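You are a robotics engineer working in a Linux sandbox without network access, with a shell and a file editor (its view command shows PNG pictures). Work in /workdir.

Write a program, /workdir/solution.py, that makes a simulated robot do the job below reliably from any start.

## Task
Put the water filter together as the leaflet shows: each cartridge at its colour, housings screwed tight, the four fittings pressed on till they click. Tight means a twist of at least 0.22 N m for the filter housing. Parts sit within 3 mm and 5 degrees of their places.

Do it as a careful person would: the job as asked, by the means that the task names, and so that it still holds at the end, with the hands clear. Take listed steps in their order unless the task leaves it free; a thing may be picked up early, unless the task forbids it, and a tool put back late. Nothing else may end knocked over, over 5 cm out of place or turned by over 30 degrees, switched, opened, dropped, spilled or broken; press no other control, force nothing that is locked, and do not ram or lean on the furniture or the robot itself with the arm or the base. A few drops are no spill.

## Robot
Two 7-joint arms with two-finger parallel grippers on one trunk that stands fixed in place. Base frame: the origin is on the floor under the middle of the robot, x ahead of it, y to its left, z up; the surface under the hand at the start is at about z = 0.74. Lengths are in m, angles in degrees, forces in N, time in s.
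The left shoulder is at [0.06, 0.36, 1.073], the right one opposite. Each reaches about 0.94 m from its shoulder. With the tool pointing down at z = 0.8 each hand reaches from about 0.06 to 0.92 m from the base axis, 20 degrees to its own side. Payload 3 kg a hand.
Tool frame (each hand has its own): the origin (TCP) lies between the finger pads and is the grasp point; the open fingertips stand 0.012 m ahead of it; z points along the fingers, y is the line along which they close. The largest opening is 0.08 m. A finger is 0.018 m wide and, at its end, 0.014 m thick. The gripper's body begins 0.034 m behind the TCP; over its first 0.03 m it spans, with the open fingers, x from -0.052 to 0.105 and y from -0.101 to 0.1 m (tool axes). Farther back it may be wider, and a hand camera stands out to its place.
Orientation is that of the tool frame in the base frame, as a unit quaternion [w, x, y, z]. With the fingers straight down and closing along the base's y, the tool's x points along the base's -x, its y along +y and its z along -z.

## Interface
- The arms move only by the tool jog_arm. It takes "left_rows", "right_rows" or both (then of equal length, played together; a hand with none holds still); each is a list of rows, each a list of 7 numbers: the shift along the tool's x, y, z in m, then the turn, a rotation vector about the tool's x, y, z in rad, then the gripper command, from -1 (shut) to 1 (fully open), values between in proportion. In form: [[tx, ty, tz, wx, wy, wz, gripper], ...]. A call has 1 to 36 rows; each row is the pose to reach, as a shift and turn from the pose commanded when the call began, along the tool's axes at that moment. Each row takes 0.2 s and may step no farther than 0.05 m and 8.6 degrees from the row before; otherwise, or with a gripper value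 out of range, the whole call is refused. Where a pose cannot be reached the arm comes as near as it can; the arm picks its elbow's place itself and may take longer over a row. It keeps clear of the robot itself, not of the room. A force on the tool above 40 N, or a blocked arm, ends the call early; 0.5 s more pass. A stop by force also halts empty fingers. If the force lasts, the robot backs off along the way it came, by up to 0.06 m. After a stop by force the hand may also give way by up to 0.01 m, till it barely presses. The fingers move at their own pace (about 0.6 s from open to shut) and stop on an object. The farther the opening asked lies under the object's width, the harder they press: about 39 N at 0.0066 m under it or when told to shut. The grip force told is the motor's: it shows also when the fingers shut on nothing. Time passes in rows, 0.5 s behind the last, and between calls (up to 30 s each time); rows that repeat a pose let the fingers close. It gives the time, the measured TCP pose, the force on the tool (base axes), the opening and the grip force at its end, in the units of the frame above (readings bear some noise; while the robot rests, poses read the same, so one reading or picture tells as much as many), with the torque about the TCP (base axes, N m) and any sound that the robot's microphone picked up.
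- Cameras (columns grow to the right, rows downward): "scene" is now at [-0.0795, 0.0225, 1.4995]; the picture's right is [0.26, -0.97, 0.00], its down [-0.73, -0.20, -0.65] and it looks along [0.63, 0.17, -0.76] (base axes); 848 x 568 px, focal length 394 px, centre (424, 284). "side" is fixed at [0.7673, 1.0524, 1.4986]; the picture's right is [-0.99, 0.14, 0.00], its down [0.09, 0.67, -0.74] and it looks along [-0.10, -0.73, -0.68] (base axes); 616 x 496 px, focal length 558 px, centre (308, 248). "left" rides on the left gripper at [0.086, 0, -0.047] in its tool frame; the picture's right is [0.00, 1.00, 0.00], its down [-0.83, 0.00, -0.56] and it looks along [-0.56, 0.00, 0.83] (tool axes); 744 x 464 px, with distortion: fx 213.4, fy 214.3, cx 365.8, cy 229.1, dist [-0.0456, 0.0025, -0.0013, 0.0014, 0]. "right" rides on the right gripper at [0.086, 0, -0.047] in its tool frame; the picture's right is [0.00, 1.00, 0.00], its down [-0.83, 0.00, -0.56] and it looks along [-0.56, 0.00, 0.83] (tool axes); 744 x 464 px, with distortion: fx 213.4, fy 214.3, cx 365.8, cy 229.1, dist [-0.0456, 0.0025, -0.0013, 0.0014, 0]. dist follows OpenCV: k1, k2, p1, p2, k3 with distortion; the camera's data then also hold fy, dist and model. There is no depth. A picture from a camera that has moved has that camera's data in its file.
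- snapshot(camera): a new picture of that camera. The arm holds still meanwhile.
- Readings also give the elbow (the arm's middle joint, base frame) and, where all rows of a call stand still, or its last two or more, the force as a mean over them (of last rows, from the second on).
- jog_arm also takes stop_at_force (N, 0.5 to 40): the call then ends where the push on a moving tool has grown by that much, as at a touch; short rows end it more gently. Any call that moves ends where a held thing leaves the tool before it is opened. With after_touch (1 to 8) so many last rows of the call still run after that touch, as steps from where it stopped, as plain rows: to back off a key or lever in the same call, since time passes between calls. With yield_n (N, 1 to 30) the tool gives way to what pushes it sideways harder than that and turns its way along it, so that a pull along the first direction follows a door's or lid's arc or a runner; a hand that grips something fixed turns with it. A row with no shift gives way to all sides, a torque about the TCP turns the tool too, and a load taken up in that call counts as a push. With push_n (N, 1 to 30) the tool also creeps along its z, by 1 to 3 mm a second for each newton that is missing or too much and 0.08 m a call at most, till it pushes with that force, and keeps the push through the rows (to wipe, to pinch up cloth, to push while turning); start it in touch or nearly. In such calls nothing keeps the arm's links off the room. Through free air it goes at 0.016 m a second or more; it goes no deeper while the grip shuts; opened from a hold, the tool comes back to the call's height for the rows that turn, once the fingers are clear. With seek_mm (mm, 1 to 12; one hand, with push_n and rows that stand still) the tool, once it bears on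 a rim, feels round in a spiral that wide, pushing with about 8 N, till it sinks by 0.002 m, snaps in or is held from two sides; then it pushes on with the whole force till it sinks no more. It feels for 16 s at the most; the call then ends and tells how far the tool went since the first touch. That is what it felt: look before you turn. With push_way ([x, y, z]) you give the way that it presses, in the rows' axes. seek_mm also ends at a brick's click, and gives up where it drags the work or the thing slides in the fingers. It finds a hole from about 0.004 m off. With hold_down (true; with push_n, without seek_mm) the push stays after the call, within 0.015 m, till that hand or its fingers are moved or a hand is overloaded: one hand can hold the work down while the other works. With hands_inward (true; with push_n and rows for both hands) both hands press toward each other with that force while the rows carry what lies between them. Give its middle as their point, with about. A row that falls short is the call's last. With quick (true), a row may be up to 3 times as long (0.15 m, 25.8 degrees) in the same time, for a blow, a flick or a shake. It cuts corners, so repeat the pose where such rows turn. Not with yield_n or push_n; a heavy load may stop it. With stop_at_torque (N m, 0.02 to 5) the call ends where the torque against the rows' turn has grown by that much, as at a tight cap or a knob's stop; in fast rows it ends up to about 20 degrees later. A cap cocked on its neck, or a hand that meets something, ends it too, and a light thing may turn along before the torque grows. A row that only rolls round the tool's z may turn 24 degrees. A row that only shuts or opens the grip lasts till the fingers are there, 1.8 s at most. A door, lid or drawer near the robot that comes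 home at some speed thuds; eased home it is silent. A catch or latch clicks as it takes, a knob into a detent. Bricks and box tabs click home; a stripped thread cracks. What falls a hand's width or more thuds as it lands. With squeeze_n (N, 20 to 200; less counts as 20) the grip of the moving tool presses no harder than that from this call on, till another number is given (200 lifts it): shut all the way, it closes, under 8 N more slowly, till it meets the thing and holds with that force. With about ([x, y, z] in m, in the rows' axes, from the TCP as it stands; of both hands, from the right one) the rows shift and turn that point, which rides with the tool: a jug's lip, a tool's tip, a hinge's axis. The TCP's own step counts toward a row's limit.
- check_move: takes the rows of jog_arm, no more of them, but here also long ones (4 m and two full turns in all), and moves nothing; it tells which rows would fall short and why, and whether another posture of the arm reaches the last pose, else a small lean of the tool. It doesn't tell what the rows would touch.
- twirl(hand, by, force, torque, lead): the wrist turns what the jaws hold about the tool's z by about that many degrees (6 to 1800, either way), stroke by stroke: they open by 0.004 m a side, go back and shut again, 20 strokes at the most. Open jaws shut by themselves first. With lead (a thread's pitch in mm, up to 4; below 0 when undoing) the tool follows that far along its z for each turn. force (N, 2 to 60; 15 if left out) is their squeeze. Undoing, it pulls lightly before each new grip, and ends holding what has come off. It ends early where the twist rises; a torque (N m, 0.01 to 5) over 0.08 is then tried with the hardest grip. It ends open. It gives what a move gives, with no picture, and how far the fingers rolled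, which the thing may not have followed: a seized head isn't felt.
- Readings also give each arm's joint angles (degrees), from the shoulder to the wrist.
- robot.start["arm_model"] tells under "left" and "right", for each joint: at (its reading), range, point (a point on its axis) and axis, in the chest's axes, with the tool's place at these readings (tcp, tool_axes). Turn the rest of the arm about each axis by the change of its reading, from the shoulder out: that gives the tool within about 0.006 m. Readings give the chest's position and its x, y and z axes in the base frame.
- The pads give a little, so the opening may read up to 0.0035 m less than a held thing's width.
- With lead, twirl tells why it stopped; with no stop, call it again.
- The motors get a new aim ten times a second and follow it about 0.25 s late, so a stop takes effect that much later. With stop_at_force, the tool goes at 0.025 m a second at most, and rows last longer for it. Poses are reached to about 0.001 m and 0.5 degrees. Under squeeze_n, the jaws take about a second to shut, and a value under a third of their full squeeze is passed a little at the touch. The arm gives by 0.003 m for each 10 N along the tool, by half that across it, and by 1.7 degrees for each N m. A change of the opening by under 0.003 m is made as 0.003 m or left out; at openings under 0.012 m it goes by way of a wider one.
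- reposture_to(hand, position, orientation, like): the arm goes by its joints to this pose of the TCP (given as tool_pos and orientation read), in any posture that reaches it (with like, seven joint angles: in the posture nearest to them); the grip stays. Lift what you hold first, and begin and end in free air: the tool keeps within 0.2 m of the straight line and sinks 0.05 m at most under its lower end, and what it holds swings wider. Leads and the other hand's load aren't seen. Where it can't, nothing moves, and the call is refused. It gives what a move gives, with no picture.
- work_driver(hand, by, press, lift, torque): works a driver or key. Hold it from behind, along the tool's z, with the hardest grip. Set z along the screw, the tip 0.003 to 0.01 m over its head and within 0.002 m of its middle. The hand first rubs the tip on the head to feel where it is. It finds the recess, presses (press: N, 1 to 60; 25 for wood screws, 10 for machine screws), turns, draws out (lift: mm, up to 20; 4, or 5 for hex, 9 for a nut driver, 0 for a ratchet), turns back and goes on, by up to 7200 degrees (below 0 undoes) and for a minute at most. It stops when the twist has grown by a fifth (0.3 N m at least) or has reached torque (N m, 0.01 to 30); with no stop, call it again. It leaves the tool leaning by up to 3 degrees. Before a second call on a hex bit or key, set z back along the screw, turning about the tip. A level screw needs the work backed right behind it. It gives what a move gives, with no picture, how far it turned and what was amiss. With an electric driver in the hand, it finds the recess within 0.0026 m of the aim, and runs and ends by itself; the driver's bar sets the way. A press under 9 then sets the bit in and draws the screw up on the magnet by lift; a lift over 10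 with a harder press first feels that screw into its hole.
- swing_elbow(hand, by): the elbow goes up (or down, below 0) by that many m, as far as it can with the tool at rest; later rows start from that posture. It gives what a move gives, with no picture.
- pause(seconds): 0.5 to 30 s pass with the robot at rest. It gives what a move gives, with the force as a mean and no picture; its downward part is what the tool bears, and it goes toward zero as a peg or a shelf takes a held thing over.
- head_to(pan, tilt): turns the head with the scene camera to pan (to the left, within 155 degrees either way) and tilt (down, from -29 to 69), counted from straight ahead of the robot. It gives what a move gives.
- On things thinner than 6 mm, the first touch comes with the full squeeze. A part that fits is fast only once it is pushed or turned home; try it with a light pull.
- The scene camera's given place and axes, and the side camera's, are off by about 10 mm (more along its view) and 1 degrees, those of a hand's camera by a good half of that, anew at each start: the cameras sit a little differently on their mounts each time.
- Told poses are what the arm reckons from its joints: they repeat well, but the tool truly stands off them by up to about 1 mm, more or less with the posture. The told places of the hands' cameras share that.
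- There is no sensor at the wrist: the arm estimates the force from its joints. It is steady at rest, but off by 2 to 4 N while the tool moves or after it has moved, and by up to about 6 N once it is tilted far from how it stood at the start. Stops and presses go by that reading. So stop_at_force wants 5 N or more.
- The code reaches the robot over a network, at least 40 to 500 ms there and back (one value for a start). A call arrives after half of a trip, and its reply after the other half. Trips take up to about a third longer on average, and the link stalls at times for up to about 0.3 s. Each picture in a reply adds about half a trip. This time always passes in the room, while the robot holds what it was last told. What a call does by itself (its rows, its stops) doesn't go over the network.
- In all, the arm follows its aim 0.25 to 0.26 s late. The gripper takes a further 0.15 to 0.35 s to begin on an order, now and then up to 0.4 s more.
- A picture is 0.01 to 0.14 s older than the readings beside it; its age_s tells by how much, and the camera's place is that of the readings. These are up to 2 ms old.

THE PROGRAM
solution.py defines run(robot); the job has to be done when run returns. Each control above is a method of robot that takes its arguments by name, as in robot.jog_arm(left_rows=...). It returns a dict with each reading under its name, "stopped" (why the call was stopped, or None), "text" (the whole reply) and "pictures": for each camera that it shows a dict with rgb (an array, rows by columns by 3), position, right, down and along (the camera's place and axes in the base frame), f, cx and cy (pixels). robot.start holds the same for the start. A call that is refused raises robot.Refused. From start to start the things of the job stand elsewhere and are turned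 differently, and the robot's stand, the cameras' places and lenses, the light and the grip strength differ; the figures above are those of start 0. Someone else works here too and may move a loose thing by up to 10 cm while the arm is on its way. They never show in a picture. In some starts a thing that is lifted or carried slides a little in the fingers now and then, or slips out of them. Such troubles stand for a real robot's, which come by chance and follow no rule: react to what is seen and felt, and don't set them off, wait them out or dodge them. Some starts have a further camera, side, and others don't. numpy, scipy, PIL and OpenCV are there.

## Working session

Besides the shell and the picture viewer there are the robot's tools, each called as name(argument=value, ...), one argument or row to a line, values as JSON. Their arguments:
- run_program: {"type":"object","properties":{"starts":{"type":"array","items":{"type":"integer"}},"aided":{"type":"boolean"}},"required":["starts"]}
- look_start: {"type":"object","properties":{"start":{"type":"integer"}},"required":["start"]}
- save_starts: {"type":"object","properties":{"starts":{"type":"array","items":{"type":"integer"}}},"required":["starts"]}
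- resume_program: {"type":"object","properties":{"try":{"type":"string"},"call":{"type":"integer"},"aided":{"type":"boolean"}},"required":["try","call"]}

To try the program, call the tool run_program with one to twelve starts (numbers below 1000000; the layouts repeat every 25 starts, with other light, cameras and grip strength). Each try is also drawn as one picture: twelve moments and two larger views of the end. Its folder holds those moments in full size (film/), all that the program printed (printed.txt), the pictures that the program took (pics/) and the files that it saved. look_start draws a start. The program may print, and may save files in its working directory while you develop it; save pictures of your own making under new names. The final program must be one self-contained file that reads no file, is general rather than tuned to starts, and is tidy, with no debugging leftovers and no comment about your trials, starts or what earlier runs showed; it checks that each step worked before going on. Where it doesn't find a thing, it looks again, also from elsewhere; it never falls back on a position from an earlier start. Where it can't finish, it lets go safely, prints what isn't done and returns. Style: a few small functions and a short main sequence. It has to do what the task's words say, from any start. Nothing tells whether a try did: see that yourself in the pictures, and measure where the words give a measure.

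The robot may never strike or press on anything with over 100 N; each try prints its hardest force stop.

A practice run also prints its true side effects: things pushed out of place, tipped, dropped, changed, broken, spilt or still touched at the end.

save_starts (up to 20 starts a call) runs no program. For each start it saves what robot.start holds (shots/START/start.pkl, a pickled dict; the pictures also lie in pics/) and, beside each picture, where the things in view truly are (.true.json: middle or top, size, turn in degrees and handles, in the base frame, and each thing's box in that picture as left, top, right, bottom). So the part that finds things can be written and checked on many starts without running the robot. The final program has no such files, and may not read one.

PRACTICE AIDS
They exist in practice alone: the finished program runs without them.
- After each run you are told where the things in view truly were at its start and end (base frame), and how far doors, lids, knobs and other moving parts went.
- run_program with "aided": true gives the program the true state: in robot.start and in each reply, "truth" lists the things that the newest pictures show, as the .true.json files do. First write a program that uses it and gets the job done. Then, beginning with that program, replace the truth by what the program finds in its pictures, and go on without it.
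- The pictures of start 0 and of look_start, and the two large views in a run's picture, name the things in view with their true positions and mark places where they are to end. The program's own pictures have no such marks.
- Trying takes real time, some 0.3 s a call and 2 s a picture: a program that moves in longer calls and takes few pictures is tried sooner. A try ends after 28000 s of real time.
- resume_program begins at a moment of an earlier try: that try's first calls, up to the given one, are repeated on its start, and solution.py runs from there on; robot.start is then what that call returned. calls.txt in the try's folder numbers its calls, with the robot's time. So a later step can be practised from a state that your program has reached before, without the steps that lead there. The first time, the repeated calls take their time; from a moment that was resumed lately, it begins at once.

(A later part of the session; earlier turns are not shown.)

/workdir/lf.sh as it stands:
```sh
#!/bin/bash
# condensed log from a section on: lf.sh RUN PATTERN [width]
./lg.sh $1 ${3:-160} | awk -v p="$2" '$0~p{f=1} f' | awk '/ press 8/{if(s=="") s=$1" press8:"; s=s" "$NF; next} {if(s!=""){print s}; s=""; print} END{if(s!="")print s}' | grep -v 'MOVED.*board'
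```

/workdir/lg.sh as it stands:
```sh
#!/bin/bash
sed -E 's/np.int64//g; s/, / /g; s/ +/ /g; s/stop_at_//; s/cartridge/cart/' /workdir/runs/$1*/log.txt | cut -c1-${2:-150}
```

run_program(
  starts=[54,58,64,66,56,63,68,69,70,71,72,74],
  aided=true,
)

```text
start 54: the program ran to its end; ended at 1117 s after 615 calls; force stops 5, the hardest at 52 N; side effects: none; picture: runs/044_start54/film.png
truly, at the start (base frame, m): filter base middle [0.655, 0.279, 0.765], turned -134.0 degrees; housing seal middle [0.595, 0.393, 0.758], turned -141.0 degrees; sediment cartridge middle [0.856, 0.453, 0.785], turned -137.0 degrees; housing seal middle [0.533, 0.342, 0.758], turned -141.0 degrees; carbon cartridge middle [0.936, 0.608, 0.785], turned -128.0 degrees; housing seal middle [0.472, 0.291, 0.758], turned -141.0 degrees; mineral cartridge middle [0.878, 0.513, 0.785], turned -124.0 degrees; filter housing middle [0.496, 0.091, 0.794], turned -142.0 degrees; filter housing middle [0.427, 0.203, 0.794], turned -110.0 degrees; filter housing middle [0.4, 0.005, 0.794], turned -140.0 degrees; spout middle [0.826, 0.679, 0.801], turned -137.0 degrees; tap knob middle [0.719, 0.552, 0.758], turned -137.0 degrees; inlet elbow middle [0.791, 0.628, 0.766], turned -137.0 degrees; drain stopper middle [0.755, 0.586, 0.762], turned -137.0 degrees; feeder leaflet middle [0.651, -0.015, 0.873], turned 45.0 degrees; seal board middle [0.534, 0.342, 0.749], turned -140.0 degrees
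truly, at the end (base frame, m): filter base middle [0.63, 0.285, 0.765], turned -136.0 degrees; housing seal middle [0.633, 0.288, 0.776], turned -152.0 degrees; sediment cartridge middle [0.697, 0.349, 0.819], turned 141.0 degrees; housing seal middle [0.697, 0.349, 0.776], turned -163.0 degrees; carbon cartridge middle [0.633, 0.288, 0.819], turned 120.0 degrees; housing seal middle [0.57, 0.227, 0.776], turned -122.0 degrees; mineral cartridge middle [0.57, 0.227, 0.819], turned 175.0 degrees; filter housing middle [0.696, 0.349, 0.832], turned 44.0 degrees; filter housing middle [0.569, 0.227, 0.832], turned 72.0 degrees; filter housing middle [0.633, 0.288, 0.833], turned 16.0 degrees; spout middle [0.519, 0.172, 0.828], turned -136.0 degrees; tap knob middle [0.499, 0.193, 0.784], turned 144.0 degrees; inlet elbow middle [0.758, 0.386, 0.792], turned -136.0 degrees; drain stopper middle [0.73, 0.415, 0.788], turned 116.0 degrees; seal board middle [0.535, 0.344, 0.749], turned -141.0 degrees; fittings board middle [0.777, 0.607, 0.751], turned -137.0 degrees
housing: stopped in row 3 (left hand): the held thing left the tool; the commanded pose is now the measured one
housing: stopped in row 3 (left hand): the held thing left the tool; the commanded pose is now the measured one
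fitted 13

start 58: the program ran to its end; ended at 1000 s after 524 calls; force stops 5, the hardest at 52 N; side effects: none; picture: runs/044_start58/film.png
truly, at the start (base frame, m): filter base middle [0.684, 0.287, 0.765], turned -127.0 degrees; housing seal middle [0.613, 0.435, 0.758], turned -132.0 degrees; sediment cartridge middle [0.839, 0.497, 0.785], turned -147.0 degrees; housing seal middle [0.56, 0.375, 0.758], turned -132.0 degrees; carbon cartridge middle [0.894, 0.454, 0.785], turned -136.0 degrees; housing seal middle [0.507, 0.315, 0.758], turned -132.0 degrees; mineral cartridge middle [0.945, 0.514, 0.785], turned -128.0 degrees; filter housing middle [0.511, 0.078, 0.794], turned -148.0 degrees; filter housing middle [0.434, 0.235, 0.794], turned -146.0 degrees; filter housing middle [0.365, 0.051, 0.794], turned -168.0 degrees; spout middle [0.818, 0.624, 0.801], turned -141.0 degrees; tap knob middle [0.702, 0.506, 0.758], turned -141.0 degrees; inlet elbow middle [0.78, 0.576, 0.766], turned -141.0 degrees; drain stopper middle [0.74, 0.537, 0.762], turned -141.0 degrees; feeder leaflet middle [0.651, -0.015, 0.873], turned 45.0 degrees; seal board middle [0.56, 0.375, 0.749], turned -131.0 degrees
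truly, at the end (base frame, m): filter base middle [0.654, 0.292, 0.765], turned -124.0 degrees; housing seal middle [0.656, 0.295, 0.776], turned -138.0 degrees; sediment cartridge middle [0.707, 0.368, 0.819], turned -156.0 degrees; housing seal middle [0.706, 0.368, 0.776], turned -98.0 degrees; carbon cartridge middle [0.657, 0.295, 0.819], turned -133.0 degrees; housing seal middle [0.607, 0.223, 0.776], turned -99.0 degrees; mineral cartridge middle [0.607, 0.223, 0.819], turned 144.0 degrees; filter housing middle [0.706, 0.368, 0.832], turned 55.0 degrees; filter housing middle [0.606, 0.223, 0.832], turned 29.0 degrees; filter housing middle [0.656, 0.296, 0.832], turned 16.0 degrees; spout middle [0.568, 0.159, 0.828], turned -124.0 degrees; tap knob middle [0.544, 0.176, 0.784], turned -132.0 degrees; inlet elbow middle [0.759, 0.417, 0.792], turned -124.0 degrees; drain stopper middle [0.725, 0.439, 0.788], turned 139.0 degrees; seal board middle [0.563, 0.377, 0.749], turned -131.0 degrees; fittings board middle [0.764, 0.556, 0.751], turned -141.0 degrees
fitted 13

start 64: the program ran to its end; ended at 1246 s after 630 calls; force stops 2, the hardest at 51 N; side effects: none; picture: runs/044_start64/film.png
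truly, at the start (base frame, m): filter base middle [0.683, 0.292, 0.765], turned -137.0 degrees; housing seal middle [0.608, 0.384, 0.758], turned -152.0 degrees; sediment cartridge middle [0.82, 0.483, 0.785], turned -128.0 degrees; housing seal middle [0.537, 0.346, 0.758], turned -152.0 degrees; carbon cartridge middle [0.927, 0.619, 0.785], turned -145.0 degrees; housing seal middle [0.467, 0.308, 0.758], turned -152.0 degrees; mineral cartridge middle [0.951, 0.495, 0.785], turned -137.0 degrees; filter housing middle [0.49, 0.023, 0.794], turned -136.0 degrees; filter housing middle [0.386, 0.175, 0.794], turned -117.0 degrees; filter housing middle [0.375, 0.062, 0.794], turned -123.0 degrees; spout middle [0.825, 0.671, 0.801], turned -136.0 degrees; tap knob middle [0.719, 0.544, 0.758], turned -136.0 degrees; inlet elbow middle [0.791, 0.62, 0.766], turned -136.0 degrees; drain stopper middle [0.755, 0.578, 0.762], turned -136.0 degrees; feeder leaflet middle [0.651, -0.015, 0.873], turned 45.0 degrees; seal board middle [0.537, 0.346, 0.749], turned -152.0 degrees
truly, at the end (base frame, m): filter base middle [0.653, 0.294, 0.765], turned -136.0 degrees; housing seal middle [0.657, 0.297, 0.776], turned -160.0 degrees; sediment cartridge middle [0.721, 0.358, 0.819], turned -138.0 degrees; housing seal middle [0.721, 0.358, 0.776], turned 163.0 degrees; carbon cartridge middle [0.657, 0.297, 0.819], turned 115.0 degrees; housing seal middle [0.593, 0.236, 0.776], turned 178.0 degrees; mineral cartridge middle [0.593, 0.237, 0.819], turned 153.0 degrees; filter housing middle [0.656, 0.297, 0.832], turned -3.0 degrees; filter housing middle [0.592, 0.237, 0.832], turned 66.0 degrees; filter housing middle [0.72, 0.358, 0.832], turned 66.0 degrees;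 spout middle [0.824, 0.672, 0.801], turned -136.0 degrees; tap knob middle [0.719, 0.544, 0.758], turned -136.0 degrees; inlet elbow middle [0.695, 0.493, 0.748], turned 176.0 degrees; drain stopper middle [0.754, 0.423, 0.788], turned 114.0 degrees; seal board middle [0.537, 0.346, 0.749], turned -152.0 degrees; fittings board middle [0.776, 0.599, 0.751], turned -136.0 degrees
seal: stopped in row 13 (left hand): the held thing left the tool; the commanded pose is now the measured one
elbow: stopped in row 1 (left hand): the held thing left the tool; the commanded pose is now the measured one
elbow: the hand finds no room
elbow: the hand finds no room
elbow: the hand finds no room
elbow: the hand finds no room
elbow: the hand finds no room
elbow: the hand finds no room
elbow the elbow could not be fitted
Stopped: the elbow could not be fitted. Not done: elbow, knob, spout
fitted 10

start 66: the program ran to its end; ended at 966 s after 571 calls; force stops 4, the hardest at 50 N; side effects: none; picture: runs/044_start66/film.png
truly, at the start (base frame, m): filter base middle [0.677, 0.278, 0.765], turned -135.0 degrees; housing seal middle [0.635, 0.422, 0.758], turned -127.0 degrees; sediment cartridge middle [0.851, 0.435, 0.785], turned -157.0 degrees; housing seal middle [0.586, 0.358, 0.758], turned -127.0 degrees; carbon cartridge middle [0.947, 0.557, 0.785], turned -117.0 degrees; housing seal middle [0.538, 0.294, 0.758], turned -127.0 degrees; mineral cartridge middle [0.877, 0.527, 0.785], turned -111.0 degrees; filter housing middle [0.494, 0.094, 0.794], turned -114.0 degrees; filter housing middle [0.422, 0.221, 0.794], turned -147.0 degrees; filter housing middle [0.365, 0.14, 0.794], turned -123.0 degrees; spout middle [0.813, 0.688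, 0.801], turned -121.0 degrees; tap knob middle [0.744, 0.537, 0.758], turned -121.0 degrees; inlet elbow middle [0.793, 0.63, 0.766], turned -121.0 degrees; drain stopper middle [0.77, 0.58, 0.762], turned -121.0 degrees; feeder leaflet middle [0.651, -0.015, 0.873], turned 45.0 degrees; seal board middle [0.587, 0.358, 0.749], turned -127.0 degrees
truly, at the end (base frame, m): filter base middle [0.649, 0.281, 0.765], turned -135.0 degrees; housing seal middle [0.653, 0.284, 0.776], turned -135.0 degrees; sediment cartridge middle [0.715, 0.346, 0.819], turned -147.0 degrees; housing seal middle [0.715, 0.346, 0.776], turned -174.0 degrees; carbon cartridge middle [0.653, 0.284, 0.819], turned 143.0 degrees; housing seal middle [0.59, 0.221, 0.776], turned -178.0 degrees; mineral cartridge middle [0.591, 0.222, 0.819], turned 179.0 degrees; filter housing middle [0.652, 0.284, 0.832], turned 45.0 degrees; filter housing middle [0.59, 0.222, 0.832], turned 46.0 degrees; filter housing middle [0.714, 0.346, 0.832], turned 84.0 degrees; spout middle [0.541, 0.166, 0.828], turned -135.0 degrees; tap knob middle [0.52, 0.187, 0.784], turned 159.0 degrees; inlet elbow middle [0.776, 0.384, 0.792], turned -136.0 degrees; drain stopper middle [0.747, 0.413, 0.788], turned 128.0 degrees; seal board middle [0.588, 0.359, 0.749], turned -127.0 degrees; water filter leaflet middle [0.961, 0.298, 0.873], turned -135.0 degrees
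seal: stopped in row 6 (left hand): the held thing left the tool; the commanded pose is now the measured one
fitted 13

start 56: the program ran to its end; ended at 902 s after 528 calls; force stops 5, the hardest at 53 N; side effects: none; picture: runs/044_start56/film.png
truly, at the start (base frame, m): filter base middle [0.696, 0.277, 0.765], turned -133.0 degrees; housing seal middle [0.59, 0.348, 0.758], turned -149.0 degrees; sediment cartridge middle [0.854, 0.451, 0.785], turned -139.0 degrees; housing seal middle [0.522, 0.306, 0.758], turned -149.0 degrees; carbon cartridge middle [0.919, 0.466, 0.785], turned -142.0 degrees; housing seal middle [0.454, 0.264, 0.758], turned -149.0 degrees; mineral cartridge middle [0.866, 0.541, 0.785], turned -127.0 degrees; filter housing middle [0.519, 0.075, 0.794], turned -131.0 degrees; filter housing middle [0.452, 0.119, 0.794], turned -129.0 degrees; filter housing middle [0.368, 0.182, 0.794], turned -120.0 degrees; spout middle [0.818, 0.676, 0.801], turned -125.0 degrees; tap knob middle [0.74, 0.529, 0.758], turned -125.0 degrees; inlet elbow middle [0.795, 0.619, 0.766], turned -125.0 degrees; drain stopper middle [0.768, 0.57, 0.762], turned -125.0 degrees; feeder leaflet middle [0.651, -0.015, 0.873], turned 45.0 degrees; seal board middle [0.522, 0.306, 0.749], turned -148.0 degrees
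truly, at the end (base frame, m): filter base middle [0.67, 0.281, 0.765], turned -133.0 degrees; housing seal middle [0.674, 0.284, 0.776], turned -156.0 degrees; sediment cartridge middle [0.734, 0.348, 0.819], turned 141.0 degrees; housing seal middle [0.613, 0.219, 0.776], turned -179.0 degrees; carbon cartridge middle [0.674, 0.283, 0.819], turned -133.0 degrees; housing seal middle [0.734, 0.348, 0.776], turned -128.0 degrees; mineral cartridge middle [0.613, 0.219, 0.819], turned -167.0 degrees; filter housing middle [0.673, 0.284, 0.832], turned 16.0 degrees; filter housing middle [0.733, 0.348, 0.832], turned 68.0 degrees; filter housing middle [0.612, 0.22, 0.832], turned 74.0 degrees; spout middle [0.565, 0.162, 0.828], turned -133.0 degrees; tap knob middle [0.544, 0.182, 0.784], turned 154.0 degrees; inlet elbow middle [0.793, 0.387, 0.792], turned -132.0 degrees; drain stopper middle [0.764, 0.415, 0.788], turned 126.0 degrees; seal board middle [0.525, 0.306, 0.749], turned -149.0 degrees; fittings board middle [0.785, 0.595, 0.751], turned -125.0 degrees
fitted 13

start 63: the program ran to its end; ended at 1009 s after 528 calls; force stops 5, the hardest at 51 N; side effects: none; picture: runs/044_start63/film.png
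truly, at the start (base frame, m): filter base middle [0.687, 0.29, 0.765], turned -139.0 degrees; housing seal middle [0.574, 0.379, 0.758], turned -144.0 degrees; sediment cartridge middle [0.886, 0.482, 0.785], turned -144.0 degrees; housing seal middle [0.51, 0.332, 0.758], turned -144.0 degrees; carbon cartridge middle [0.935, 0.605, 0.785], turned -118.0 degrees; housing seal middle [0.446, 0.284, 0.758], turned -144.0 degrees; mineral cartridge middle [0.844, 0.555, 0.785], turned -138.0 degrees; filter housing middle [0.538, 0.102, 0.794], turned -131.0 degrees; filter housing middle [0.38, 0.217, 0.794], turned -122.0 degrees; filter housing middle [0.333, 0.079, 0.794], turned -105.0 degrees; spout middle [0.768, 0.653, 0.801], turned -135.0 degrees; tap knob middle [0.665, 0.523, 0.758], turned -135.0 degrees; inlet elbow middle [0.735, 0.601, 0.766], turned -135.0 degrees; drain stopper middle [0.7, 0.558, 0.762], turned -135.0 degrees; seal board middle [0.51, 0.331, 0.749], turned -143.0 degrees; feeder leaflet middle [0.651, -0.015, 0.873], turned 45.0 degrees
truly, at the end (base frame, m): filter base middle [0.661, 0.293, 0.765], turned -140.0 degrees; housing seal middle [0.732, 0.353, 0.776], turned -144.0 degrees; sediment cartridge middle [0.732, 0.353, 0.819], turned 165.0 degrees; housing seal middle [0.598, 0.238, 0.776], turned 175.0 degrees; carbon cartridge middle [0.664, 0.296, 0.819], turned 121.0 degrees; housing seal middle [0.665, 0.295, 0.776], turned -93.0 degrees; mineral cartridge middle [0.598, 0.239, 0.819], turned -179.0 degrees; filter housing middle [0.731, 0.353, 0.832], turned 51.0 degrees; filter housing middle [0.597, 0.239, 0.832], turned 61.0 degrees; filter housing middle [0.664, 0.296, 0.832], turned 72.0 degrees; spout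 middle [0.544, 0.187, 0.828], turned -140.0 degrees; tap knob middle [0.525, 0.209, 0.784], turned 145.0 degrees; inlet elbow middle [0.795, 0.385, 0.792], turned -139.0 degrees; drain stopper middle [0.769, 0.416, 0.788], turned 47.0 degrees; seal board middle [0.512, 0.335, 0.749], turned -144.0 degrees; fittings board middle [0.722, 0.578, 0.751], turned -135.0 degrees
fitted 13

start 68: the program ran to its end; ended at 1114 s after 548 calls; force stops 3, the hardest at 53 N; side effects: none; picture: runs/044_start68/film.png
truly, at the start (base frame, m): filter base middle [0.658, 0.267, 0.765], turned -139.0 degrees; housing seal middle [0.635, 0.415, 0.758], turned -133.0 degrees; sediment cartridge middle [0.805, 0.457, 0.785], turned -154.0 degrees; housing seal middle [0.582, 0.356, 0.758], turned -133.0 degrees; carbon cartridge middle [0.893, 0.573, 0.785], turned -143.0 degrees; housing seal middle [0.528, 0.297, 0.758], turned -133.0 degrees; mineral cartridge middle [0.935, 0.48, 0.785], turned -136.0 degrees; filter housing middle [0.498, 0.079, 0.794], turned -134.0 degrees; filter housing middle [0.393, 0.151, 0.794], turned -102.0 degrees; filter housing middle [0.398, -0.001, 0.794], turned -139.0 degrees; spout middle [0.808, 0.675, 0.801], turned -124.0 degrees; tap knob middle [0.732, 0.527, 0.758], turned -124.0 degrees; inlet elbow middle [0.786, 0.617, 0.766], turned -124.0 degrees; drain stopper middle [0.76, 0.568, 0.762], turned -124.0 degrees; feeder leaflet middle [0.651, -0.015, 0.873], turned 45.0 degrees; seal board middle [0.582, 0.356, 0.749], turned -132.0 degrees
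truly, at the end (base frame, m): filter base middle [0.633, 0.272, 0.765], turned -139.0 degrees; housing seal middle [0.637, 0.275, 0.776], turned -140.0 degrees; sediment cartridge middle [0.703, 0.333, 0.819], turned -164.0 degrees; housing seal middle [0.703, 0.333, 0.776], turned -122.0 degrees; carbon cartridge middle [0.636, 0.275, 0.819], turned -173.0 degrees; housing seal middle [0.57, 0.216, 0.776], turned -120.0 degrees; mineral cartridge middle [0.571, 0.217, 0.819], turned 114.0 degrees; filter housing middle [0.702, 0.333, 0.832], turned 54.0 degrees; filter housing middle [0.57, 0.217, 0.832], turned 96.0 degrees; filter housing middle [0.636, 0.275, 0.832], turned -5.0 degrees; spout middle [0.517, 0.164, 0.828], turned -139.0 degrees; tap knob middle [0.498, 0.186, 0.784], turned 156.0 degrees; inlet elbow middle [0.765, 0.367, 0.792], turned -140.0 degrees; drain stopper middle [0.739, 0.397, 0.788], turned 116.0 degrees; seal board middle [0.581, 0.356, 0.749], turned -133.0 degrees; fittings board middle [0.776, 0.593, 0.751], turned -124.0 degrees
fitted 13

start 69: the program ran to its end; ended at 1120 s after 637 calls; force stops 3, the hardest at 48 N; side effects: none; picture: runs/044_start69/film.png
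truly, at the start (base frame, m): filter base middle [0.647, 0.274, 0.765], turned -136.0 degrees; housing seal middle [0.661, 0.434, 0.758], turned -137.0 degrees; sediment cartridge middle [0.857, 0.389, 0.785], turned -146.0 degrees; housing seal middle [0.603, 0.378, 0.758], turned -137.0 degrees; carbon cartridge middle [0.875, 0.529, 0.785], turned -128.0 degrees; housing seal middle [0.545, 0.323, 0.758], turned -137.0 degrees; mineral cartridge middle [0.933, 0.473, 0.785], turned -115.0 degrees; filter housing middle [0.493, 0.076, 0.794], turned -138.0 degrees; filter housing middle [0.395, 0.166, 0.794], turned -98.0 degrees; filter housing middle [0.346, 0.062, 0.794], turned -135.0 degrees; spout middle [0.823, 0.651, 0.801], turned -132.0 degrees; tap knob middle [0.727, 0.515, 0.758], turned -132.0 degrees; inlet elbow middle [0.793, 0.597, 0.766], turned -132.0 degrees; drain stopper middle [0.761, 0.552, 0.762], turned -132.0 degrees; feeder leaflet middle [0.651, -0.015, 0.873], turned 45.0 degrees; seal board middle [0.603, 0.378, 0.749], turned -136.0 degrees
truly, at the end (base frame, m): filter base middle [0.622, 0.28, 0.765], turned -136.0 degrees; housing seal middle [0.626, 0.283, 0.776], turned -144.0 degrees; sediment cartridge middle [0.689, 0.344, 0.819], turned 174.0 degrees; housing seal middle [0.689, 0.343, 0.776], turned -152.0 degrees; carbon cartridge middle [0.626, 0.283, 0.819], turned -128.0 degrees; housing seal middle [0.562, 0.222, 0.776], turned -175.0 degrees; mineral cartridge middle [0.562, 0.223, 0.819], turned 144.0 degrees; filter housing middle [0.625, 0.283, 0.832], turned 95.0 degrees; filter housing middle [0.561, 0.222, 0.832], turned 99.0 degrees; filter housing middle [0.688, 0.344, 0.832], turned 78.0 degrees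; spout middle [0.816, 0.651, 0.8], turned -132.0 degrees; tap knob middle [0.723, 0.516, 0.758], turned -134.0 degrees; inlet elbow middle [0.789, 0.598, 0.766], turned -141.0 degrees; drain stopper middle [0.733, 0.452, 0.748], turned -1.0 degrees; seal board middle [0.605, 0.38, 0.749], turned -136.0 degrees; fittings board middle [0.775, 0.576, 0.751], turned -133.0 degrees
stopper: it does not come into line
stopper: it does not come into line
stopper: it has not clicked home
stopper: the hand finds no room
stopper: the hand finds no room
stopper: the hand finds no room
stopper: the hand finds no room
stopper: the hand finds no room
stopper the stopper could not be fitted
Stopped: the stopper could not be fitted. Not done: stopper, elbow, knob, spout
fitted 9

start 70: the program ran to its end; ended at 921 s after 574 calls; force stops 4, the hardest at 59 N; side effects: none; picture: runs/044_start70/film.png
truly, at the start (base frame, m): filter base middle [0.656, 0.265, 0.765], turned -139.0 degrees; housing seal middle [0.628, 0.412, 0.758], turned -133.0 degrees; sediment cartridge middle [0.816, 0.472, 0.785], turned -133.0 degrees; housing seal middle [0.574, 0.352, 0.758], turned -133.0 degrees; carbon cartridge middle [0.883, 0.452, 0.785], turned -170.0 degrees; housing seal middle [0.52, 0.293, 0.758], turned -133.0 degrees; mineral cartridge middle [0.861, 0.532, 0.785], turned -95.0 degrees; filter housing middle [0.499, 0.085, 0.794], turned -148.0 degrees; filter housing middle [0.399, 0.181, 0.794], turned -145.0 degrees; filter housing middle [0.367, 0.066, 0.794], turned -107.0 degrees; spout middle [0.816, 0.643, 0.801], turned -132.0 degrees; tap knob middle [0.72, 0.507, 0.758], turned -132.0 degrees; inlet elbow middle [0.786, 0.589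, 0.766], turned -132.0 degrees; drain stopper middle [0.753, 0.545, 0.762], turned -132.0 degrees; feeder leaflet middle [0.651, -0.015, 0.873], turned 45.0 degrees; seal board middle [0.574, 0.352, 0.749], turned -132.0 degrees
truly, at the end (base frame, m): filter base middle [0.63, 0.269, 0.765], turned -139.0 degrees; housing seal middle [0.634, 0.272, 0.776], turned -140.0 degrees; sediment cartridge middle [0.7, 0.33, 0.819], turned 167.0 degrees; housing seal middle [0.7, 0.33, 0.776], turned -108.0 degrees; carbon cartridge middle [0.634, 0.272, 0.819], turned 110.0 degrees; housing seal middle [0.568, 0.214, 0.776], turned -121.0 degrees; mineral cartridge middle [0.568, 0.214, 0.819], turned -125.0 degrees; filter housing middle [0.699, 0.33, 0.832], turned 30.0 degrees; filter housing middle [0.567, 0.214, 0.832], turned 38.0 degrees; filter housing middle [0.633, 0.272, 0.832], turned 68.0 degrees; spout middle [0.515, 0.161, 0.828], turned -139.0 degrees; tap knob middle [0.496, 0.183, 0.784], turned 147.0 degrees; inlet elbow middle [0.763, 0.364, 0.792], turned -138.0 degrees; drain stopper middle [0.736, 0.394, 0.788], turned 118.0 degrees; seal board middle [0.574, 0.352, 0.749], turned -132.0 degrees; fittings board middle [0.773, 0.567, 0.751], turned -132.0 degrees
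fitted 13

start 71: the program ran to its end; ended at 996 s after 613 calls; force stops 4, the hardest at 51 N; side effects: none; picture: runs/044_start71/film.png
truly, at the start (base frame, m): filter base middle [0.683, 0.268, 0.765], turned -140.0 degrees; housing seal middle [0.58, 0.387, 0.758], turned -141.0 degrees; sediment cartridge middle [0.836, 0.501, 0.785], turned -119.0 degrees; housing seal middle [0.518, 0.337, 0.758], turned -141.0 degrees; carbon cartridge middle [0.894, 0.555, 0.785], turned -140.0 degrees; housing seal middle [0.456, 0.286, 0.758], turned -141.0 degrees; mineral cartridge middle [0.946, 0.518, 0.785], turned -115.0 degrees; filter housing middle [0.512, 0.09, 0.794], turned -167.0 degrees; filter housing middle [0.379, 0.19, 0.794], turned -123.0 degrees; filter housing middle [0.435, 0.047, 0.794], turned -141.0 degrees; spout middle [0.817, 0.615, 0.801], turned -144.0 degrees; tap knob middle [0.695, 0.503, 0.758], turned -144.0 degrees; inlet elbow middle [0.777, 0.569, 0.766], turned -144.0 degrees; drain stopper middle [0.735, 0.533, 0.762], turned -144.0 degrees; feeder leaflet middle [0.651, -0.015, 0.873], turned 45.0 degrees; seal board middle [0.518, 0.337, 0.749], turned -141.0 degrees
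truly, at the end (base frame, m): filter base middle [0.658, 0.272, 0.765], turned -138.0 degrees; housing seal middle [0.661, 0.274, 0.776], turned -150.0 degrees; sediment cartridge middle [0.728, 0.333, 0.819], turned 153.0 degrees; housing seal middle [0.596, 0.216, 0.776], turned 180.0 degrees; carbon cartridge middle [0.662, 0.275, 0.819], turned -170.0 degrees; housing seal middle [0.727, 0.333, 0.776], turned -107.0 degrees; mineral cartridge middle [0.595, 0.216, 0.819], turned 163.0 degrees; filter housing middle [0.726, 0.333, 0.832], turned 38.0 degrees; filter housing middle [0.595, 0.216, 0.832], turned 62.0 degrees; filter housing middle [0.661, 0.275, 0.832], turned 8.0 degrees; spout middle [0.543, 0.163, 0.828], turned -138.0 degrees; tap knob middle [0.524, 0.185, 0.784], turned 136.0 degrees; inlet elbow middle [0.79, 0.367, 0.792], turned -140.0 degrees; drain stopper middle [0.763, 0.397, 0.788], turned 117.0 degrees; seal board middle [0.518, 0.336, 0.749], turned -141.0 degrees; fittings board middle [0.76, 0.55, 0.751], turned -144.0 degrees
green cartridge: stopped in row 11 (left hand): the held thing left the tool; the commanded pose is now the measured one
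fitted 13

start 72: the program ran to its end; ended at 1445 s after 791 calls; force stops 4, the hardest at 74 N; side effects: none; picture: runs/044_start72/film.png
truly, at the start (base frame, m): filter base middle [0.677, 0.284, 0.765], turned -143.0 degrees; housing seal middle [0.641, 0.448, 0.758], turned -131.0 degrees; sediment cartridge middle [0.804, 0.504, 0.785], turned -137.0 degrees; housing seal middle [0.59, 0.387, 0.758], turned -131.0 degrees; carbon cartridge middle [0.903, 0.588, 0.785], turned -144.0 degrees; housing seal middle [0.538, 0.326, 0.758], turned -131.0 degrees; mineral cartridge middle [0.898, 0.416, 0.785], turned -139.0 degrees; filter housing middle [0.522, 0.091, 0.794], turned -134.0 degrees; filter housing middle [0.381, 0.229, 0.794], turned -140.0 degrees; filter housing middle [0.37, 0.055, 0.794], turned -152.0 degrees; spout middle [0.811, 0.681, 0.801], turned -126.0 degrees; tap knob middle [0.729, 0.536, 0.758], turned -126.0 degrees; inlet elbow middle [0.786, 0.625, 0.766], turned -126.0 degrees; drain stopper middle [0.758, 0.577, 0.762], turned -126.0 degrees; feeder leaflet middle [0.651, -0.015, 0.873], turned 45.0 degrees; seal board middle [0.59, 0.387, 0.749], turned -130.0 degrees
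truly, at the end (base frame, m): filter base middle [0.655, 0.288, 0.765], turned -142.0 degrees; housing seal middle [0.659, 0.291, 0.776], turned -148.0 degrees; sediment cartridge middle [0.729, 0.344, 0.819], turned -167.0 degrees; housing seal middle [0.729, 0.344, 0.776], turned -100.0 degrees; carbon cartridge middle [0.659, 0.29, 0.82], turned -145.0 degrees; housing seal middle [0.589, 0.237, 0.776], turned -122.0 degrees; mineral cartridge middle [0.589, 0.237, 0.819], turned -178.0 degrees; filter housing middle [0.588, 0.237, 0.832], turned 39.0 degrees; filter housing middle [0.728, 0.344, 0.832], turned 62.0 degrees; filter housing middle [0.658, 0.29, 0.832], turned 3.0 degrees; spout middle [0.816, 0.679, 0.753], turned 126.0 degrees; tap knob middle [0.515, 0.211, 0.784], turned 149.0 degrees; inlet elbow middle [0.794, 0.374, 0.792], turned -142.0 degrees; drain stopper middle [0.769, 0.406, 0.788], turned 124.0 degrees; seal board middle [0.59, 0.387, 0.749], turned -130.0 degrees; fittings board middle [0.775, 0.6, 0.751], turned -126.0 degrees
spout: it has not clicked home
spout: the hand finds no room
spout: the hand finds no room
spout: the hand finds no room
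spout: the hand finds no room
spout: the hand finds no room
spout: the hand finds no room
spout: the hand finds no room
spout the spout could not be fitted
Stopped: the spout could not be fitted. Not done: spout
fitted 12

start 74: the program ran to its end; ended at 907 s after 519 calls; force stops 3, the hardest at 54 N; side effects: none; picture: runs/044_start74/film.png
truly, at the start (base frame, m): filter base middle [0.675, 0.261, 0.765], turned -137.0 degrees; housing seal middle [0.581, 0.358, 0.758], turned -146.0 degrees; sediment cartridge middle [0.825, 0.507, 0.785], turned -111.0 degrees; housing seal middle [0.515, 0.313, 0.758], turned -146.0 degrees; carbon cartridge middle [0.87, 0.429, 0.785], turned -112.0 degrees; housing seal middle [0.448, 0.268, 0.758], turned -146.0 degrees; mineral cartridge middle [0.948, 0.468, 0.785], turned -143.0 degrees; filter housing middle [0.497, 0.09, 0.794], turned -107.0 degrees; filter housing middle [0.378, 0.174, 0.794], turned -120.0 degrees; filter housing middle [0.408, -0.005, 0.794], turned -132.0 degrees; spout middle [0.781, 0.65, 0.801], turned -127.0 degrees; tap knob middle [0.696, 0.507, 0.758], turned -127.0 degrees; inlet elbow middle [0.755, 0.594, 0.766], turned -127.0 degrees; drain stopper middle [0.726, 0.547, 0.762], turned -127.0 degrees; feeder leaflet middle [0.651, -0.015, 0.873], turned 45.0 degrees; feeder flower middle [0.689, -0.216, 0.763], turned 45.0 degrees
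truly, at the end (base frame, m): filter base middle [0.648, 0.265, 0.765], turned -136.0 degrees; housing seal middle [0.652, 0.268, 0.776], turned -153.0 degrees; sediment cartridge middle [0.715, 0.329, 0.819], turned -128.0 degrees; housing seal middle [0.588, 0.207, 0.776], turned -174.0 degrees; carbon cartridge middle [0.652, 0.268, 0.819], turned -91.0 degrees; housing seal middle [0.715, 0.329, 0.776], turned -97.0 degrees; mineral cartridge middle [0.588, 0.207, 0.819], turned 118.0 degrees; filter housing middle [0.714, 0.329, 0.832], turned 87.0 degrees; filter housing middle [0.588, 0.207, 0.832], turned 78.0 degrees; filter housing middle [0.651, 0.268, 0.832], turned 3.0 degrees; spout middle [0.538, 0.152, 0.828], turned -136.0 degrees; tap knob middle [0.518, 0.173, 0.784], turned -120.0 degrees; inlet elbow middle [0.776, 0.366, 0.792], turned -136.0 degrees; drain stopper middle [0.748, 0.395, 0.788], turned 77.0 degrees; seal board middle [0.515, 0.313, 0.749], turned -146.0 degrees; fittings board middle [0.743, 0.571, 0.751], turned -128.0 degrees
fitted 13
```

```bash
cd /workdir; ./lf.sh 044_start69 '===== stopper' 170 | head -75
```

```text
 407 697 ===== stopper [0.158 0.0237 0 0] [18.0 26.0 18.0]
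 407 697 plan [0.0 30.0 0.0 0.0 0.03 0.016] pick [-10.0 30.0] False 1s
 410 703 sight stopper ok [0.7619 0.5522 0.7485 0 0 0] [0.54] err [0.9 0.2 -0.0] tilt 0
 412 704 sight stopper ok [0.7611 0.5529 0.7485 0 0 0] [0.62] err [0.1 0.9 -0.0] tilt 0
 417 713 taken 0.0167 0.0167 dz -0.2
 421 720 load ok ([0.57] 'err [0.3 0.1 0.1] tilt 0') 0.0167 
 424 723 load ok ([0.71] 'err [0.4 -0.2 -0.6] tilt 0') 0.0167 
 424 723 base SHIFTED [0.6256 0.2831 0.774 43.7482] [0.21] err [0.7 0.4 0.0] yaw -0.3 tilt 0
 426 725 load ok ([0.67] 'err [0.3 -0.2 -0.5] tilt 0') 0.0167 
 426 725 base SHIFTED [0.6256 0.2831 0.774 43.7482] [0.19] err [0.7 0.4 0.0] yaw -0.3 tilt 0
 428 726 load ok ([0.69] 'err [0.4 -0.3 -0.6] tilt 0') 0.0167 
 428 726 base SHIFTED [0.6256 0.2831 0.774 43.7482] [0.19] err [0.7 0.4 0.0] yaw -0.3 tilt 0
 430 728 load ok ([0.65] 'err [0.3 0.6 0.2] tilt 0') 0.0167 
 430 728 base SHIFTED [0.6256 0.2831 0.774 43.7482] [0.21] err [0.7 0.4 0.0] yaw -0.3 tilt 0
 432 729 load ok ([0.68] 'err [0.3 -0.3 0.4] tilt 0') 0.0167 
 432 729 base SHIFTED [0.6256 0.2831 0.774 43.7482] [0.21] err [0.7 0.4 0.0] yaw -0.3 tilt 0
 432 729 TROUBLE <run_path>.Trouble: it does not come into line
437 press8: -0.0
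 443 750 base ok [0.6258 0.2833 0.774 43.7226] [0.33] err [0.9 0.5 0.0] yaw -0.3 tilt 0
 443 750 HUNT stopper
 455 769 sight stopper ok [0.7624 0.5526 0.7480 0 0 0] [0.62 0.48 0.6] err [1.4 -0.4 -0.5] tilt 0
 455 769 found [0.7624 0.5526 0.7480 0 0 0] 3s
 455 769 plan [0.0 30.0 0.0 0.0 0.03 0.016] pick [-10.0 30.0] False 1s
 458 777 sight stopper ok [0.7632 0.5528 0.7480 0 0 0] [0.53] err [2.2 -0.2 -0.5] tilt 0
 460 779 sight stopper ok [0.7628 0.5528 0.7480 0 0 0] [0.63] err [1.8 -0.2 -0.5] tilt 0
 465 787 taken 0.0167 0.0167 dz 0.3
 469 794 load ok ([0.67] 'err [-0.3 -0.7 0.2] tilt 0') 0.0167 
 472 798 load ok ([0.69] 'err [0.4 -0.7 0.1] tilt 0') 0.0167 
 472 798 base SHIFTED [0.6258 0.2833 0.774 43.7226] [0.18] err [0.9 0.5 0.0] yaw -0.3 tilt 0
 474 799 load ok ([0.73] 'err [0.4 -0.8 0.0] tilt 0') 0.0167 
 474 799 base SHIFTED [0.6258 0.2833 0.774 43.7226] [0.18] err [0.9 0.5 0.0] yaw -0.3 tilt 0
 476 801 load ok ([0.66] 'err [-0.2 -1.2 -0.3] tilt 0') 0.0167 
 476 801 base SHIFTED [0.6258 0.2833 0.774 43.7226] [0.19] err [0.9 0.5 0.0] yaw -0.3 tilt 0
 478 802 load ok ([0.66] 'err [-0.2 -1.2 -0.2] tilt 0') 0.0167 
 478 802 base SHIFTED [0.6258 0.2833 0.774 43.7226] [0.19] err [0.9 0.5 0.0] yaw -0.3 tilt 0
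 480 804 load ok ([0.66] 'err [-0.2 -1.2 -0.2] tilt 0') 0.0167 
 480 804 base SHIFTED [0.6258 0.2833 0.774 43.7226] [0.19] err [0.9 0.5 0.0] yaw -0.3 tilt 0
 480 804 TROUBLE <run_path>.Trouble: it does not come into line
485 press8: 0.0
 491 825 base ok [0.6259 0.2833 0.774 43.741] [0.34] err [1.0 0.5 0.0] yaw -0.3 tilt 0
 491 825 HUNT stopper
 503 844 sight stopper ok [0.7647 0.5522 0.7460 0 -2 -5] [0.6 0.54 0.63] err [1.6 -0.3 -2.6] tilt 0
 503 844 found [0.7647 0.5522 0.7460 0 -2 -5] 3s
 503 844 plan [0.0 25.0 0.0 0.0 0.03 0.016] pick [4.0 29.0] False 2s
 506 853 sight stopper ok [0.7653 0.5524 0.7460 0 -2 -5] [0.61] err [2.3 -0.1 -2.6] tilt 0
 508 855 sight stopper ok [0.7682 0.5530 0.7460 0 -2 -5] [0.67] err [5.2 0.5 -2.6] tilt 0
 513 863 taken 0.0164 0.0164 dz -0.0
 518 871 MOVED spout [0.816 0.651 0.8] -132.0 7 from [0.823 0.651 0.801]
 518 871 MOVED tap knob [0.723 0.516 0.758] -134.0 0 from [0.727 0.515 0.758]
 518 871 MOVED inlet elbow [0.789 0.598 0.766] -141.0 0 from [0.793 0.597 0.766]
 518 871 load ok ([0.25] 'err [-5.7 -9.4 -4.2] tilt 9') 0.0164 
 521 874 load ok ([0.27] 'err [-5.6 -9.5 -4.1] tilt 9') 0.0164 
 521 874 base ok [0.6253 0.2826 0.774 43.7893] [0.26] err [0.4 -0.2 0.0] yaw -0.2 tilt 0
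523 press8: 8.7 -1.1
 526 884 felt at [-1.5 0.0]
 527 887 press 33 left -1.1
 528 890 press 33 left -1.1
 532 898 press 33 left -1.2
 533 900 press 33 left -1.1
 537 908 press 33 left -1.0
 538 911 press 33 left -1.1
 541 915 TROUBLE <run_path>.Trouble: it has not clicked home
 547 924 MOVED drain stopper [0.733 0.452 0.748] -1.0 72 from [0.671 0.464 0.788]
 547 924 base ok [0.6255 0.2832 0.774 43.7613] [0.33] err [0.7 0.4 0.0] yaw -0.2 tilt 0
 547 924 HUNT stopper
 560 943 sight stopper ok [0.7229 0.4444 0.7451 32 -45 61] [0.69 0.51 0.61] err [0.4 0.2 0.5] tilt 72
 560 943 found [0.7229 0.4444 0.7451 32 -45 61] 3s
 560 943 TROUBLE <run_path>.Trouble: the hand finds no room
 565 962 base ok [0.626 0.2831 0.774 43.7246] [0.32] err [1.1 0.3 0.0] yaw -0.3 tilt 0
 565 962 HUNT stopper
 578 981 sight stopper ok [0.7225 0.4457 0.7447 32 -40 60] [0.62 0.63 0.46] err [0.3 0.9 0.7] tilt 72
 578 981 found [0.7225 0.4457 0.7447 32 -40 60] 3s
 578 981 TROUBLE <run_path>.Trouble: the hand finds no room
 583 1001 base ok [0.6258 0.2831 0.774 43.7087] [0.35] err [0.9 0.3 0.0] yaw -0.3 tilt 0
 583 1001 HUNT stopper
```

```bash
cd /workdir && ./lf.sh 044_start72 '===== spout' 200 | head -50; echo; ./lf.sh 044_start64 '===== elbow' 170 | head -30; grep -h -e SHORT -e UNTWIST -e '   now' runs/044*/log.txt | cut -c1-260 | head -30
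```

```text
 565 922 ===== spout [-0.162 -0.022 0 90] [23.0 43.0 60.0]
 565 922 plan [180.0 0.0 0.014 0.0 0.098 0.01] pick [-36.0 5.0] False swing 0 0s
 569 930 MOVED tap knob [0.515 0.211 0.784] 149.0 0 from [0.515 0.211 0.811]
 569 930 sight board ok [0.7745 0.5981 0.7480 54 0 0] [0.88] 
 569 930 spout True False [0.8260 0.6688 0.7480 144 -3 -4] [0.47] err [0.9 -0.7 0.4] yaw -0.1 tilt 6
 571 932 sight board ok [0.7746 0.5985 0.7480 54 0 0] [0.87] 
 571 932 spout True False [0.8261 0.6692 0.7480 144 -3 -4] [0.39] err [1.0 -0.3 0.4] yaw -0.1 tilt 6
 576 940 taken 0.0101 0.0101 dz 0.6
 581 950 load ok ([0.35] 'err [0.2 -0.6 -0.2] yaw -0.5 tilt 1') 0.0101 
 581 950 base ok [0.6576 0.291 0.774 37.6008] [0.52] err [-0.6 0.5 0.0] yaw -0.4 tilt 0
 584 954 load SLID ([0.34] 'err [0.8 -0.5 -0.5] yaw -0.5 tilt 1') 0.0101 [0.5454 0.1735 0.8015 128 -2 -2]err [1.6 -0.7 -1.3] yaw -0.5 tilt 1
 584 954 base ok [0.6579 0.2905 0.774 37.5451] [0.67] err [-0.3 0.0 0.0] yaw -0.5 tilt 0
 586 955 load ok ([0.38] 'err [1.3 -0.4 -1.4] yaw -0.5 tilt 2') 0.0101 
 586 955 base ok [0.6576 0.2903 0.774 37.5475] [0.67] err [-0.6 -0.2 0.0] yaw -0.5 tilt 0
588 press8: 11.9 12.1 12.1 12.1 12.0 12.1 11.7 11.8 11.5 11.7 11.7 -1.2
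 621 1000 felt at [-3.0 -1.3]
 622 1003 press 33 left -1.6
 623 1006 press 33 left -1.6
 627 1011 load ok ([0.3] 'err [7.9 -2.9 -4.9] yaw -2.6 tilt 12') 0.0106 
 627 1011 base ok [0.6576 0.2911 0.774 37.5898] [0.53] err [-0.6 0.7 0.0] yaw -0.4 tilt 0
 630 1015 load ok ([0.23] 'err [7.8 -3.4 -4.8] yaw -2.5 tilt 12') 0.0106 
 630 1015 base ok [0.6577 0.2902 0.774 37.5655] [0.59] err [-0.4 -0.2 0.0] yaw -0.4 tilt 0
632 press8: -1.4
 633 1023 press 33 left -1.5
 634 1025 press 33 left -2.8
 638 1031 load SLID ([0.18] 'err [10.1 -3.1 -6.7] yaw -4.6 tilt 15') 0.011 [0.4783 0.2575 0.7706 127 -9 -7]err [14.0 -8.0 -3.8] yaw -4.6 tilt 15
 638 1031 base ok [0.6575 0.291 0.774 37.5855] [0.52] err [-0.7 0.6 0.0] yaw -0.4 tilt 0
 641 1035 load ok ([0.31] 'err [13.2 -7.7 -6.7] yaw -5.3 tilt 26') 0.011 
 641 1035 base ok [0.6576 0.2905 0.774 37.5709] [0.58] err [-0.6 0.0 0.0] yaw -0.4 tilt 0
643 press8: 5.8
 644 1044 press 33 left -6.7
 645 1047 press 33 left -7.0
 649 1053 load ok ([0.14] 'err [15.9 -8.2 -9.1] yaw -8.5 tilt 30') 0.0112 
 649 1053 base ok [0.6577 0.2913 0.774 37.5816] [0.62] err [-0.4 0.9 0.0] yaw -0.4 tilt 0
 652 1057 load ok ([0.24] 'err [14.9 -7.9 -8.6] yaw -8.5 tilt 29') 0.0112 
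 652 1057 base ok [0.658 0.2909 0.774 37.5879] [0.56] err [-0.2 0.4 0.0] yaw -0.4 tilt 0
654 press8: -0.5
 654 1062 TROUBLE <run_path>.Trouble: it has not clicked home
 657 1071 SHORT travel back_off [0.79 0.66 0.87 -36.7 -9.32] for [0.81 0.68 0.88 -36.12 -9.07] [-25.0 76.0 17.0 27.0 -24.0 85.0 -53.0] row 12 (row 12: the arm is stretched; short by 0.015 m and 0.0 de
 658 1072 SHORT travel back_off [0.79 0.66 0.87 -36.6 -9.25] for [0.81 0.68 0.87 -36.12 -9.07] [-25.0 75.0 16.0 28.0 -23.0 84.0 -53.0] row 1 (row 1: the arm is stretched; short by 0.016 m and 0.0 degr
 659 1072 SHORT feel g [0.79 0.66 0.87 -36.6 -9.25] for [0.81 0.68 0.87 -36.12 -9.07] [-24.0 74.0 13.0 29.0 -20.0 83.0 -53.0] row 1 (row 1: the arm is stretched; short by 0.007 m and 0.0 degrees)
 664 1080 MOVED spout [0.816 0.679 0.753] 126.0 90 from [0.811 0.681 0.801]
 664 1080 base ok [0.6578 0.2911 0.774 37.5486] [0.63] err [-0.4 0.6 0.0] yaw -0.5 tilt 0
 664 1080 HUNT spout
 667 1085 sight board ok [0.7736 0.5982 0.7480 54 0 0] [0.86] 
 667 1085 spout False False [0.8051 0.6465 0.7713 143 -3 -4] [0.03] err [-27.7 -20.0 70.7] yaw 107.3 tilt 90
 667 1085 spout False True [0.8051 0.6465 0.7713 143 -3 -4] [0.03] err [-27.7 -20.0 70.7] yaw 107.3 tilt 90
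 676 1108 sight spout ok [0.7679 0.7076 0.7522 395 64 60] [0.54 0.47 0.45] err [0.7 0.2 -0.9] yaw -1.4 tilt 90
 676 1108 found [0.7679 0.7076 0.7522 395 64 60] 13s
 676 1108 TROUBLE <run_path>.Trouble: the hand finds no room

 479 815 ===== elbow [0.158 -0.0223 0 90] [41.0 35.0 26.0]
 479 815 plan [-90.0 15.0 0.006 0.0 0.031 0.028] pick [43.0 15.0] [0.7530 0.5769 0.7480 -180 0 0] swing 0 14s
 484 837 MOVED drain stopper [0.754 0.423 0.788] 114.0 0 from [0.752 0.421 0.816]
 484 837 sight elbow ok [0.7941 0.6154 0.7480 132 0 0] [0.27] err [-0.6 -0.5 0.0] yaw -1.7 tilt 0
 486 839 sight elbow ok [0.7941 0.6156 0.7480 134 0 0] [0.45] err [-0.7 -0.4 0.0] yaw -0.2 tilt 0
 491 847 taken 0.0281 0.0281 dz -0.0
 495 852 sight board ok [0.7743 0.5958 0.7480 44 0 0] [0.94] 
 495 852 load ok ([0.33] 'err [0.3 -0.8 -0.6] yaw 0.1 tilt 0') 0.0281 
497 press8: 0.1
 499 860 plan [90.0 20.0 0.006 0.0 0.031 0.028] pick [-90.0 20.0] False swing 0 1s
 504 870 sight elbow ok [0.7547 0.5772 0.7480 -179 0 0] [0.31] err [-0.8 -0.9 0.0] yaw 0.6 tilt 0
 506 871 sight elbow ok [0.7552 0.5770 0.7480 -180 0 0] [0.54] err [-0.3 -1.0 0.0] yaw 0.1 tilt 0
 511 880 taken 0.0281 0.0281 dz -0.5
 514 884 !! {} the held thing left the tool; the comman [] [0.697 0.482 0.794] [2.2 2.2 -0.2] 0.0
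 514 884 TROUBLE <run_path>.Trouble: stopped in row 1 (left hand): the held thing left 
 520 893 MOVED inlet elbow [0.695 0.493 0.748] 176.0 90 from [0.75 0.578 0.766]
 520 893 base ok [0.6557 0.2963 0.774 43.7064] [0.4] err [-0.2 -0.4 0.0] yaw -0.3 tilt 0
 520 893 HUNT elbow
 533 914 sight elbow ok [0.7001 0.4742 0.7466 169 -83 2] [0.42 0.5 0.44] err [0.1 -0.7 0.0] yaw 83.2 tilt 90
 533 914 found [0.7001 0.4742 0.7466 169 -83 2] 7s
 533 914 TROUBLE <run_path>.Trouble: the hand finds no room
 538 950 base ok [0.6557 0.2962 0.774 43.703] [0.42] err [-0.2 -0.6 0.0] yaw -0.3 tilt 0
 538 950 HUNT elbow
 551 972 sight elbow ok [0.7003 0.4742 0.7464 170 -83 2] [0.45 0.42 0.51] err [0.3 -0.7 -0.2] yaw 84.5 tilt 90
 551 972 found [0.7003 0.4742 0.7464 170 -83 2] 7s
 551 972 TROUBLE <run_path>.Trouble: the hand finds no room
 556 1009 base ok [0.6558 0.2959 0.774 43.7228] [0.41] err [-0.1 -0.9 0.0] yaw -0.3 tilt 0
 556 1009 HUNT elbow
 569 1031 sight elbow ok [0.7005 0.4741 0.7460 169 -83 1] [0.39 0.41 0.52] err [0.4 -0.8 -0.6] yaw 83.3 tilt 90
 569 1031 found [0.7005 0.4741 0.7460 169 -83 1] 8s
 211  360 UNTWIST [-93.8, 25.7, 112.5, 153.5, -35.7, 42.7, -21.6]
 214  370    now [-14.9, -28.1, 1.7, 139.7, 0.9, 68.3, -13.7] [0.45, 0.45, 1.12, 0.115, 0.229]
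 189  339 UNTWIST [-107.3, 30.9, 124.8, 161.7, -37.4, 43.7, -19.3]
 192  349    now [-15.0, -27.8, 1.8, 139.2, 0.8, 68.8, -13.7] [0.45, 0.45, 1.12, 0.0, -0.344]
 657 1071 SHORT travel back_off [0.79, 0.66, 0.87, -36.7, -9.32] for [0.81, 0.68, 0.88, -36.12, -9.07] [-25.0, 76.0, 17.0, 27.0, -24.0, 85.0, -53.0] row 12 (row 12: the arm is stretched; short by 0.015 m and 0.0 degrees)
 658 1072 SHORT travel back_off [0.79, 0.66, 0.87, -36.6, -9.25] for [0.81, 0.68, 0.87, -36.12, -9.07] [-25.0, 75.0, 16.0, 28.0, -23.0, 84.0, -53.0] row 1 (row 1: the arm is stretched; short by 0.016 m and 0.0 degrees)
 659 1072 SHORT feel g [0.79, 0.66, 0.87, -36.6, -9.25] for [0.81, 0.68, 0.87, -36.12, -9.07] [-24.0, 74.0, 13.0, 29.0, -20.0, 83.0, -53.0] row 1 (row 1: the arm is stretched; short by 0.007 m and 0.0 degrees)
```

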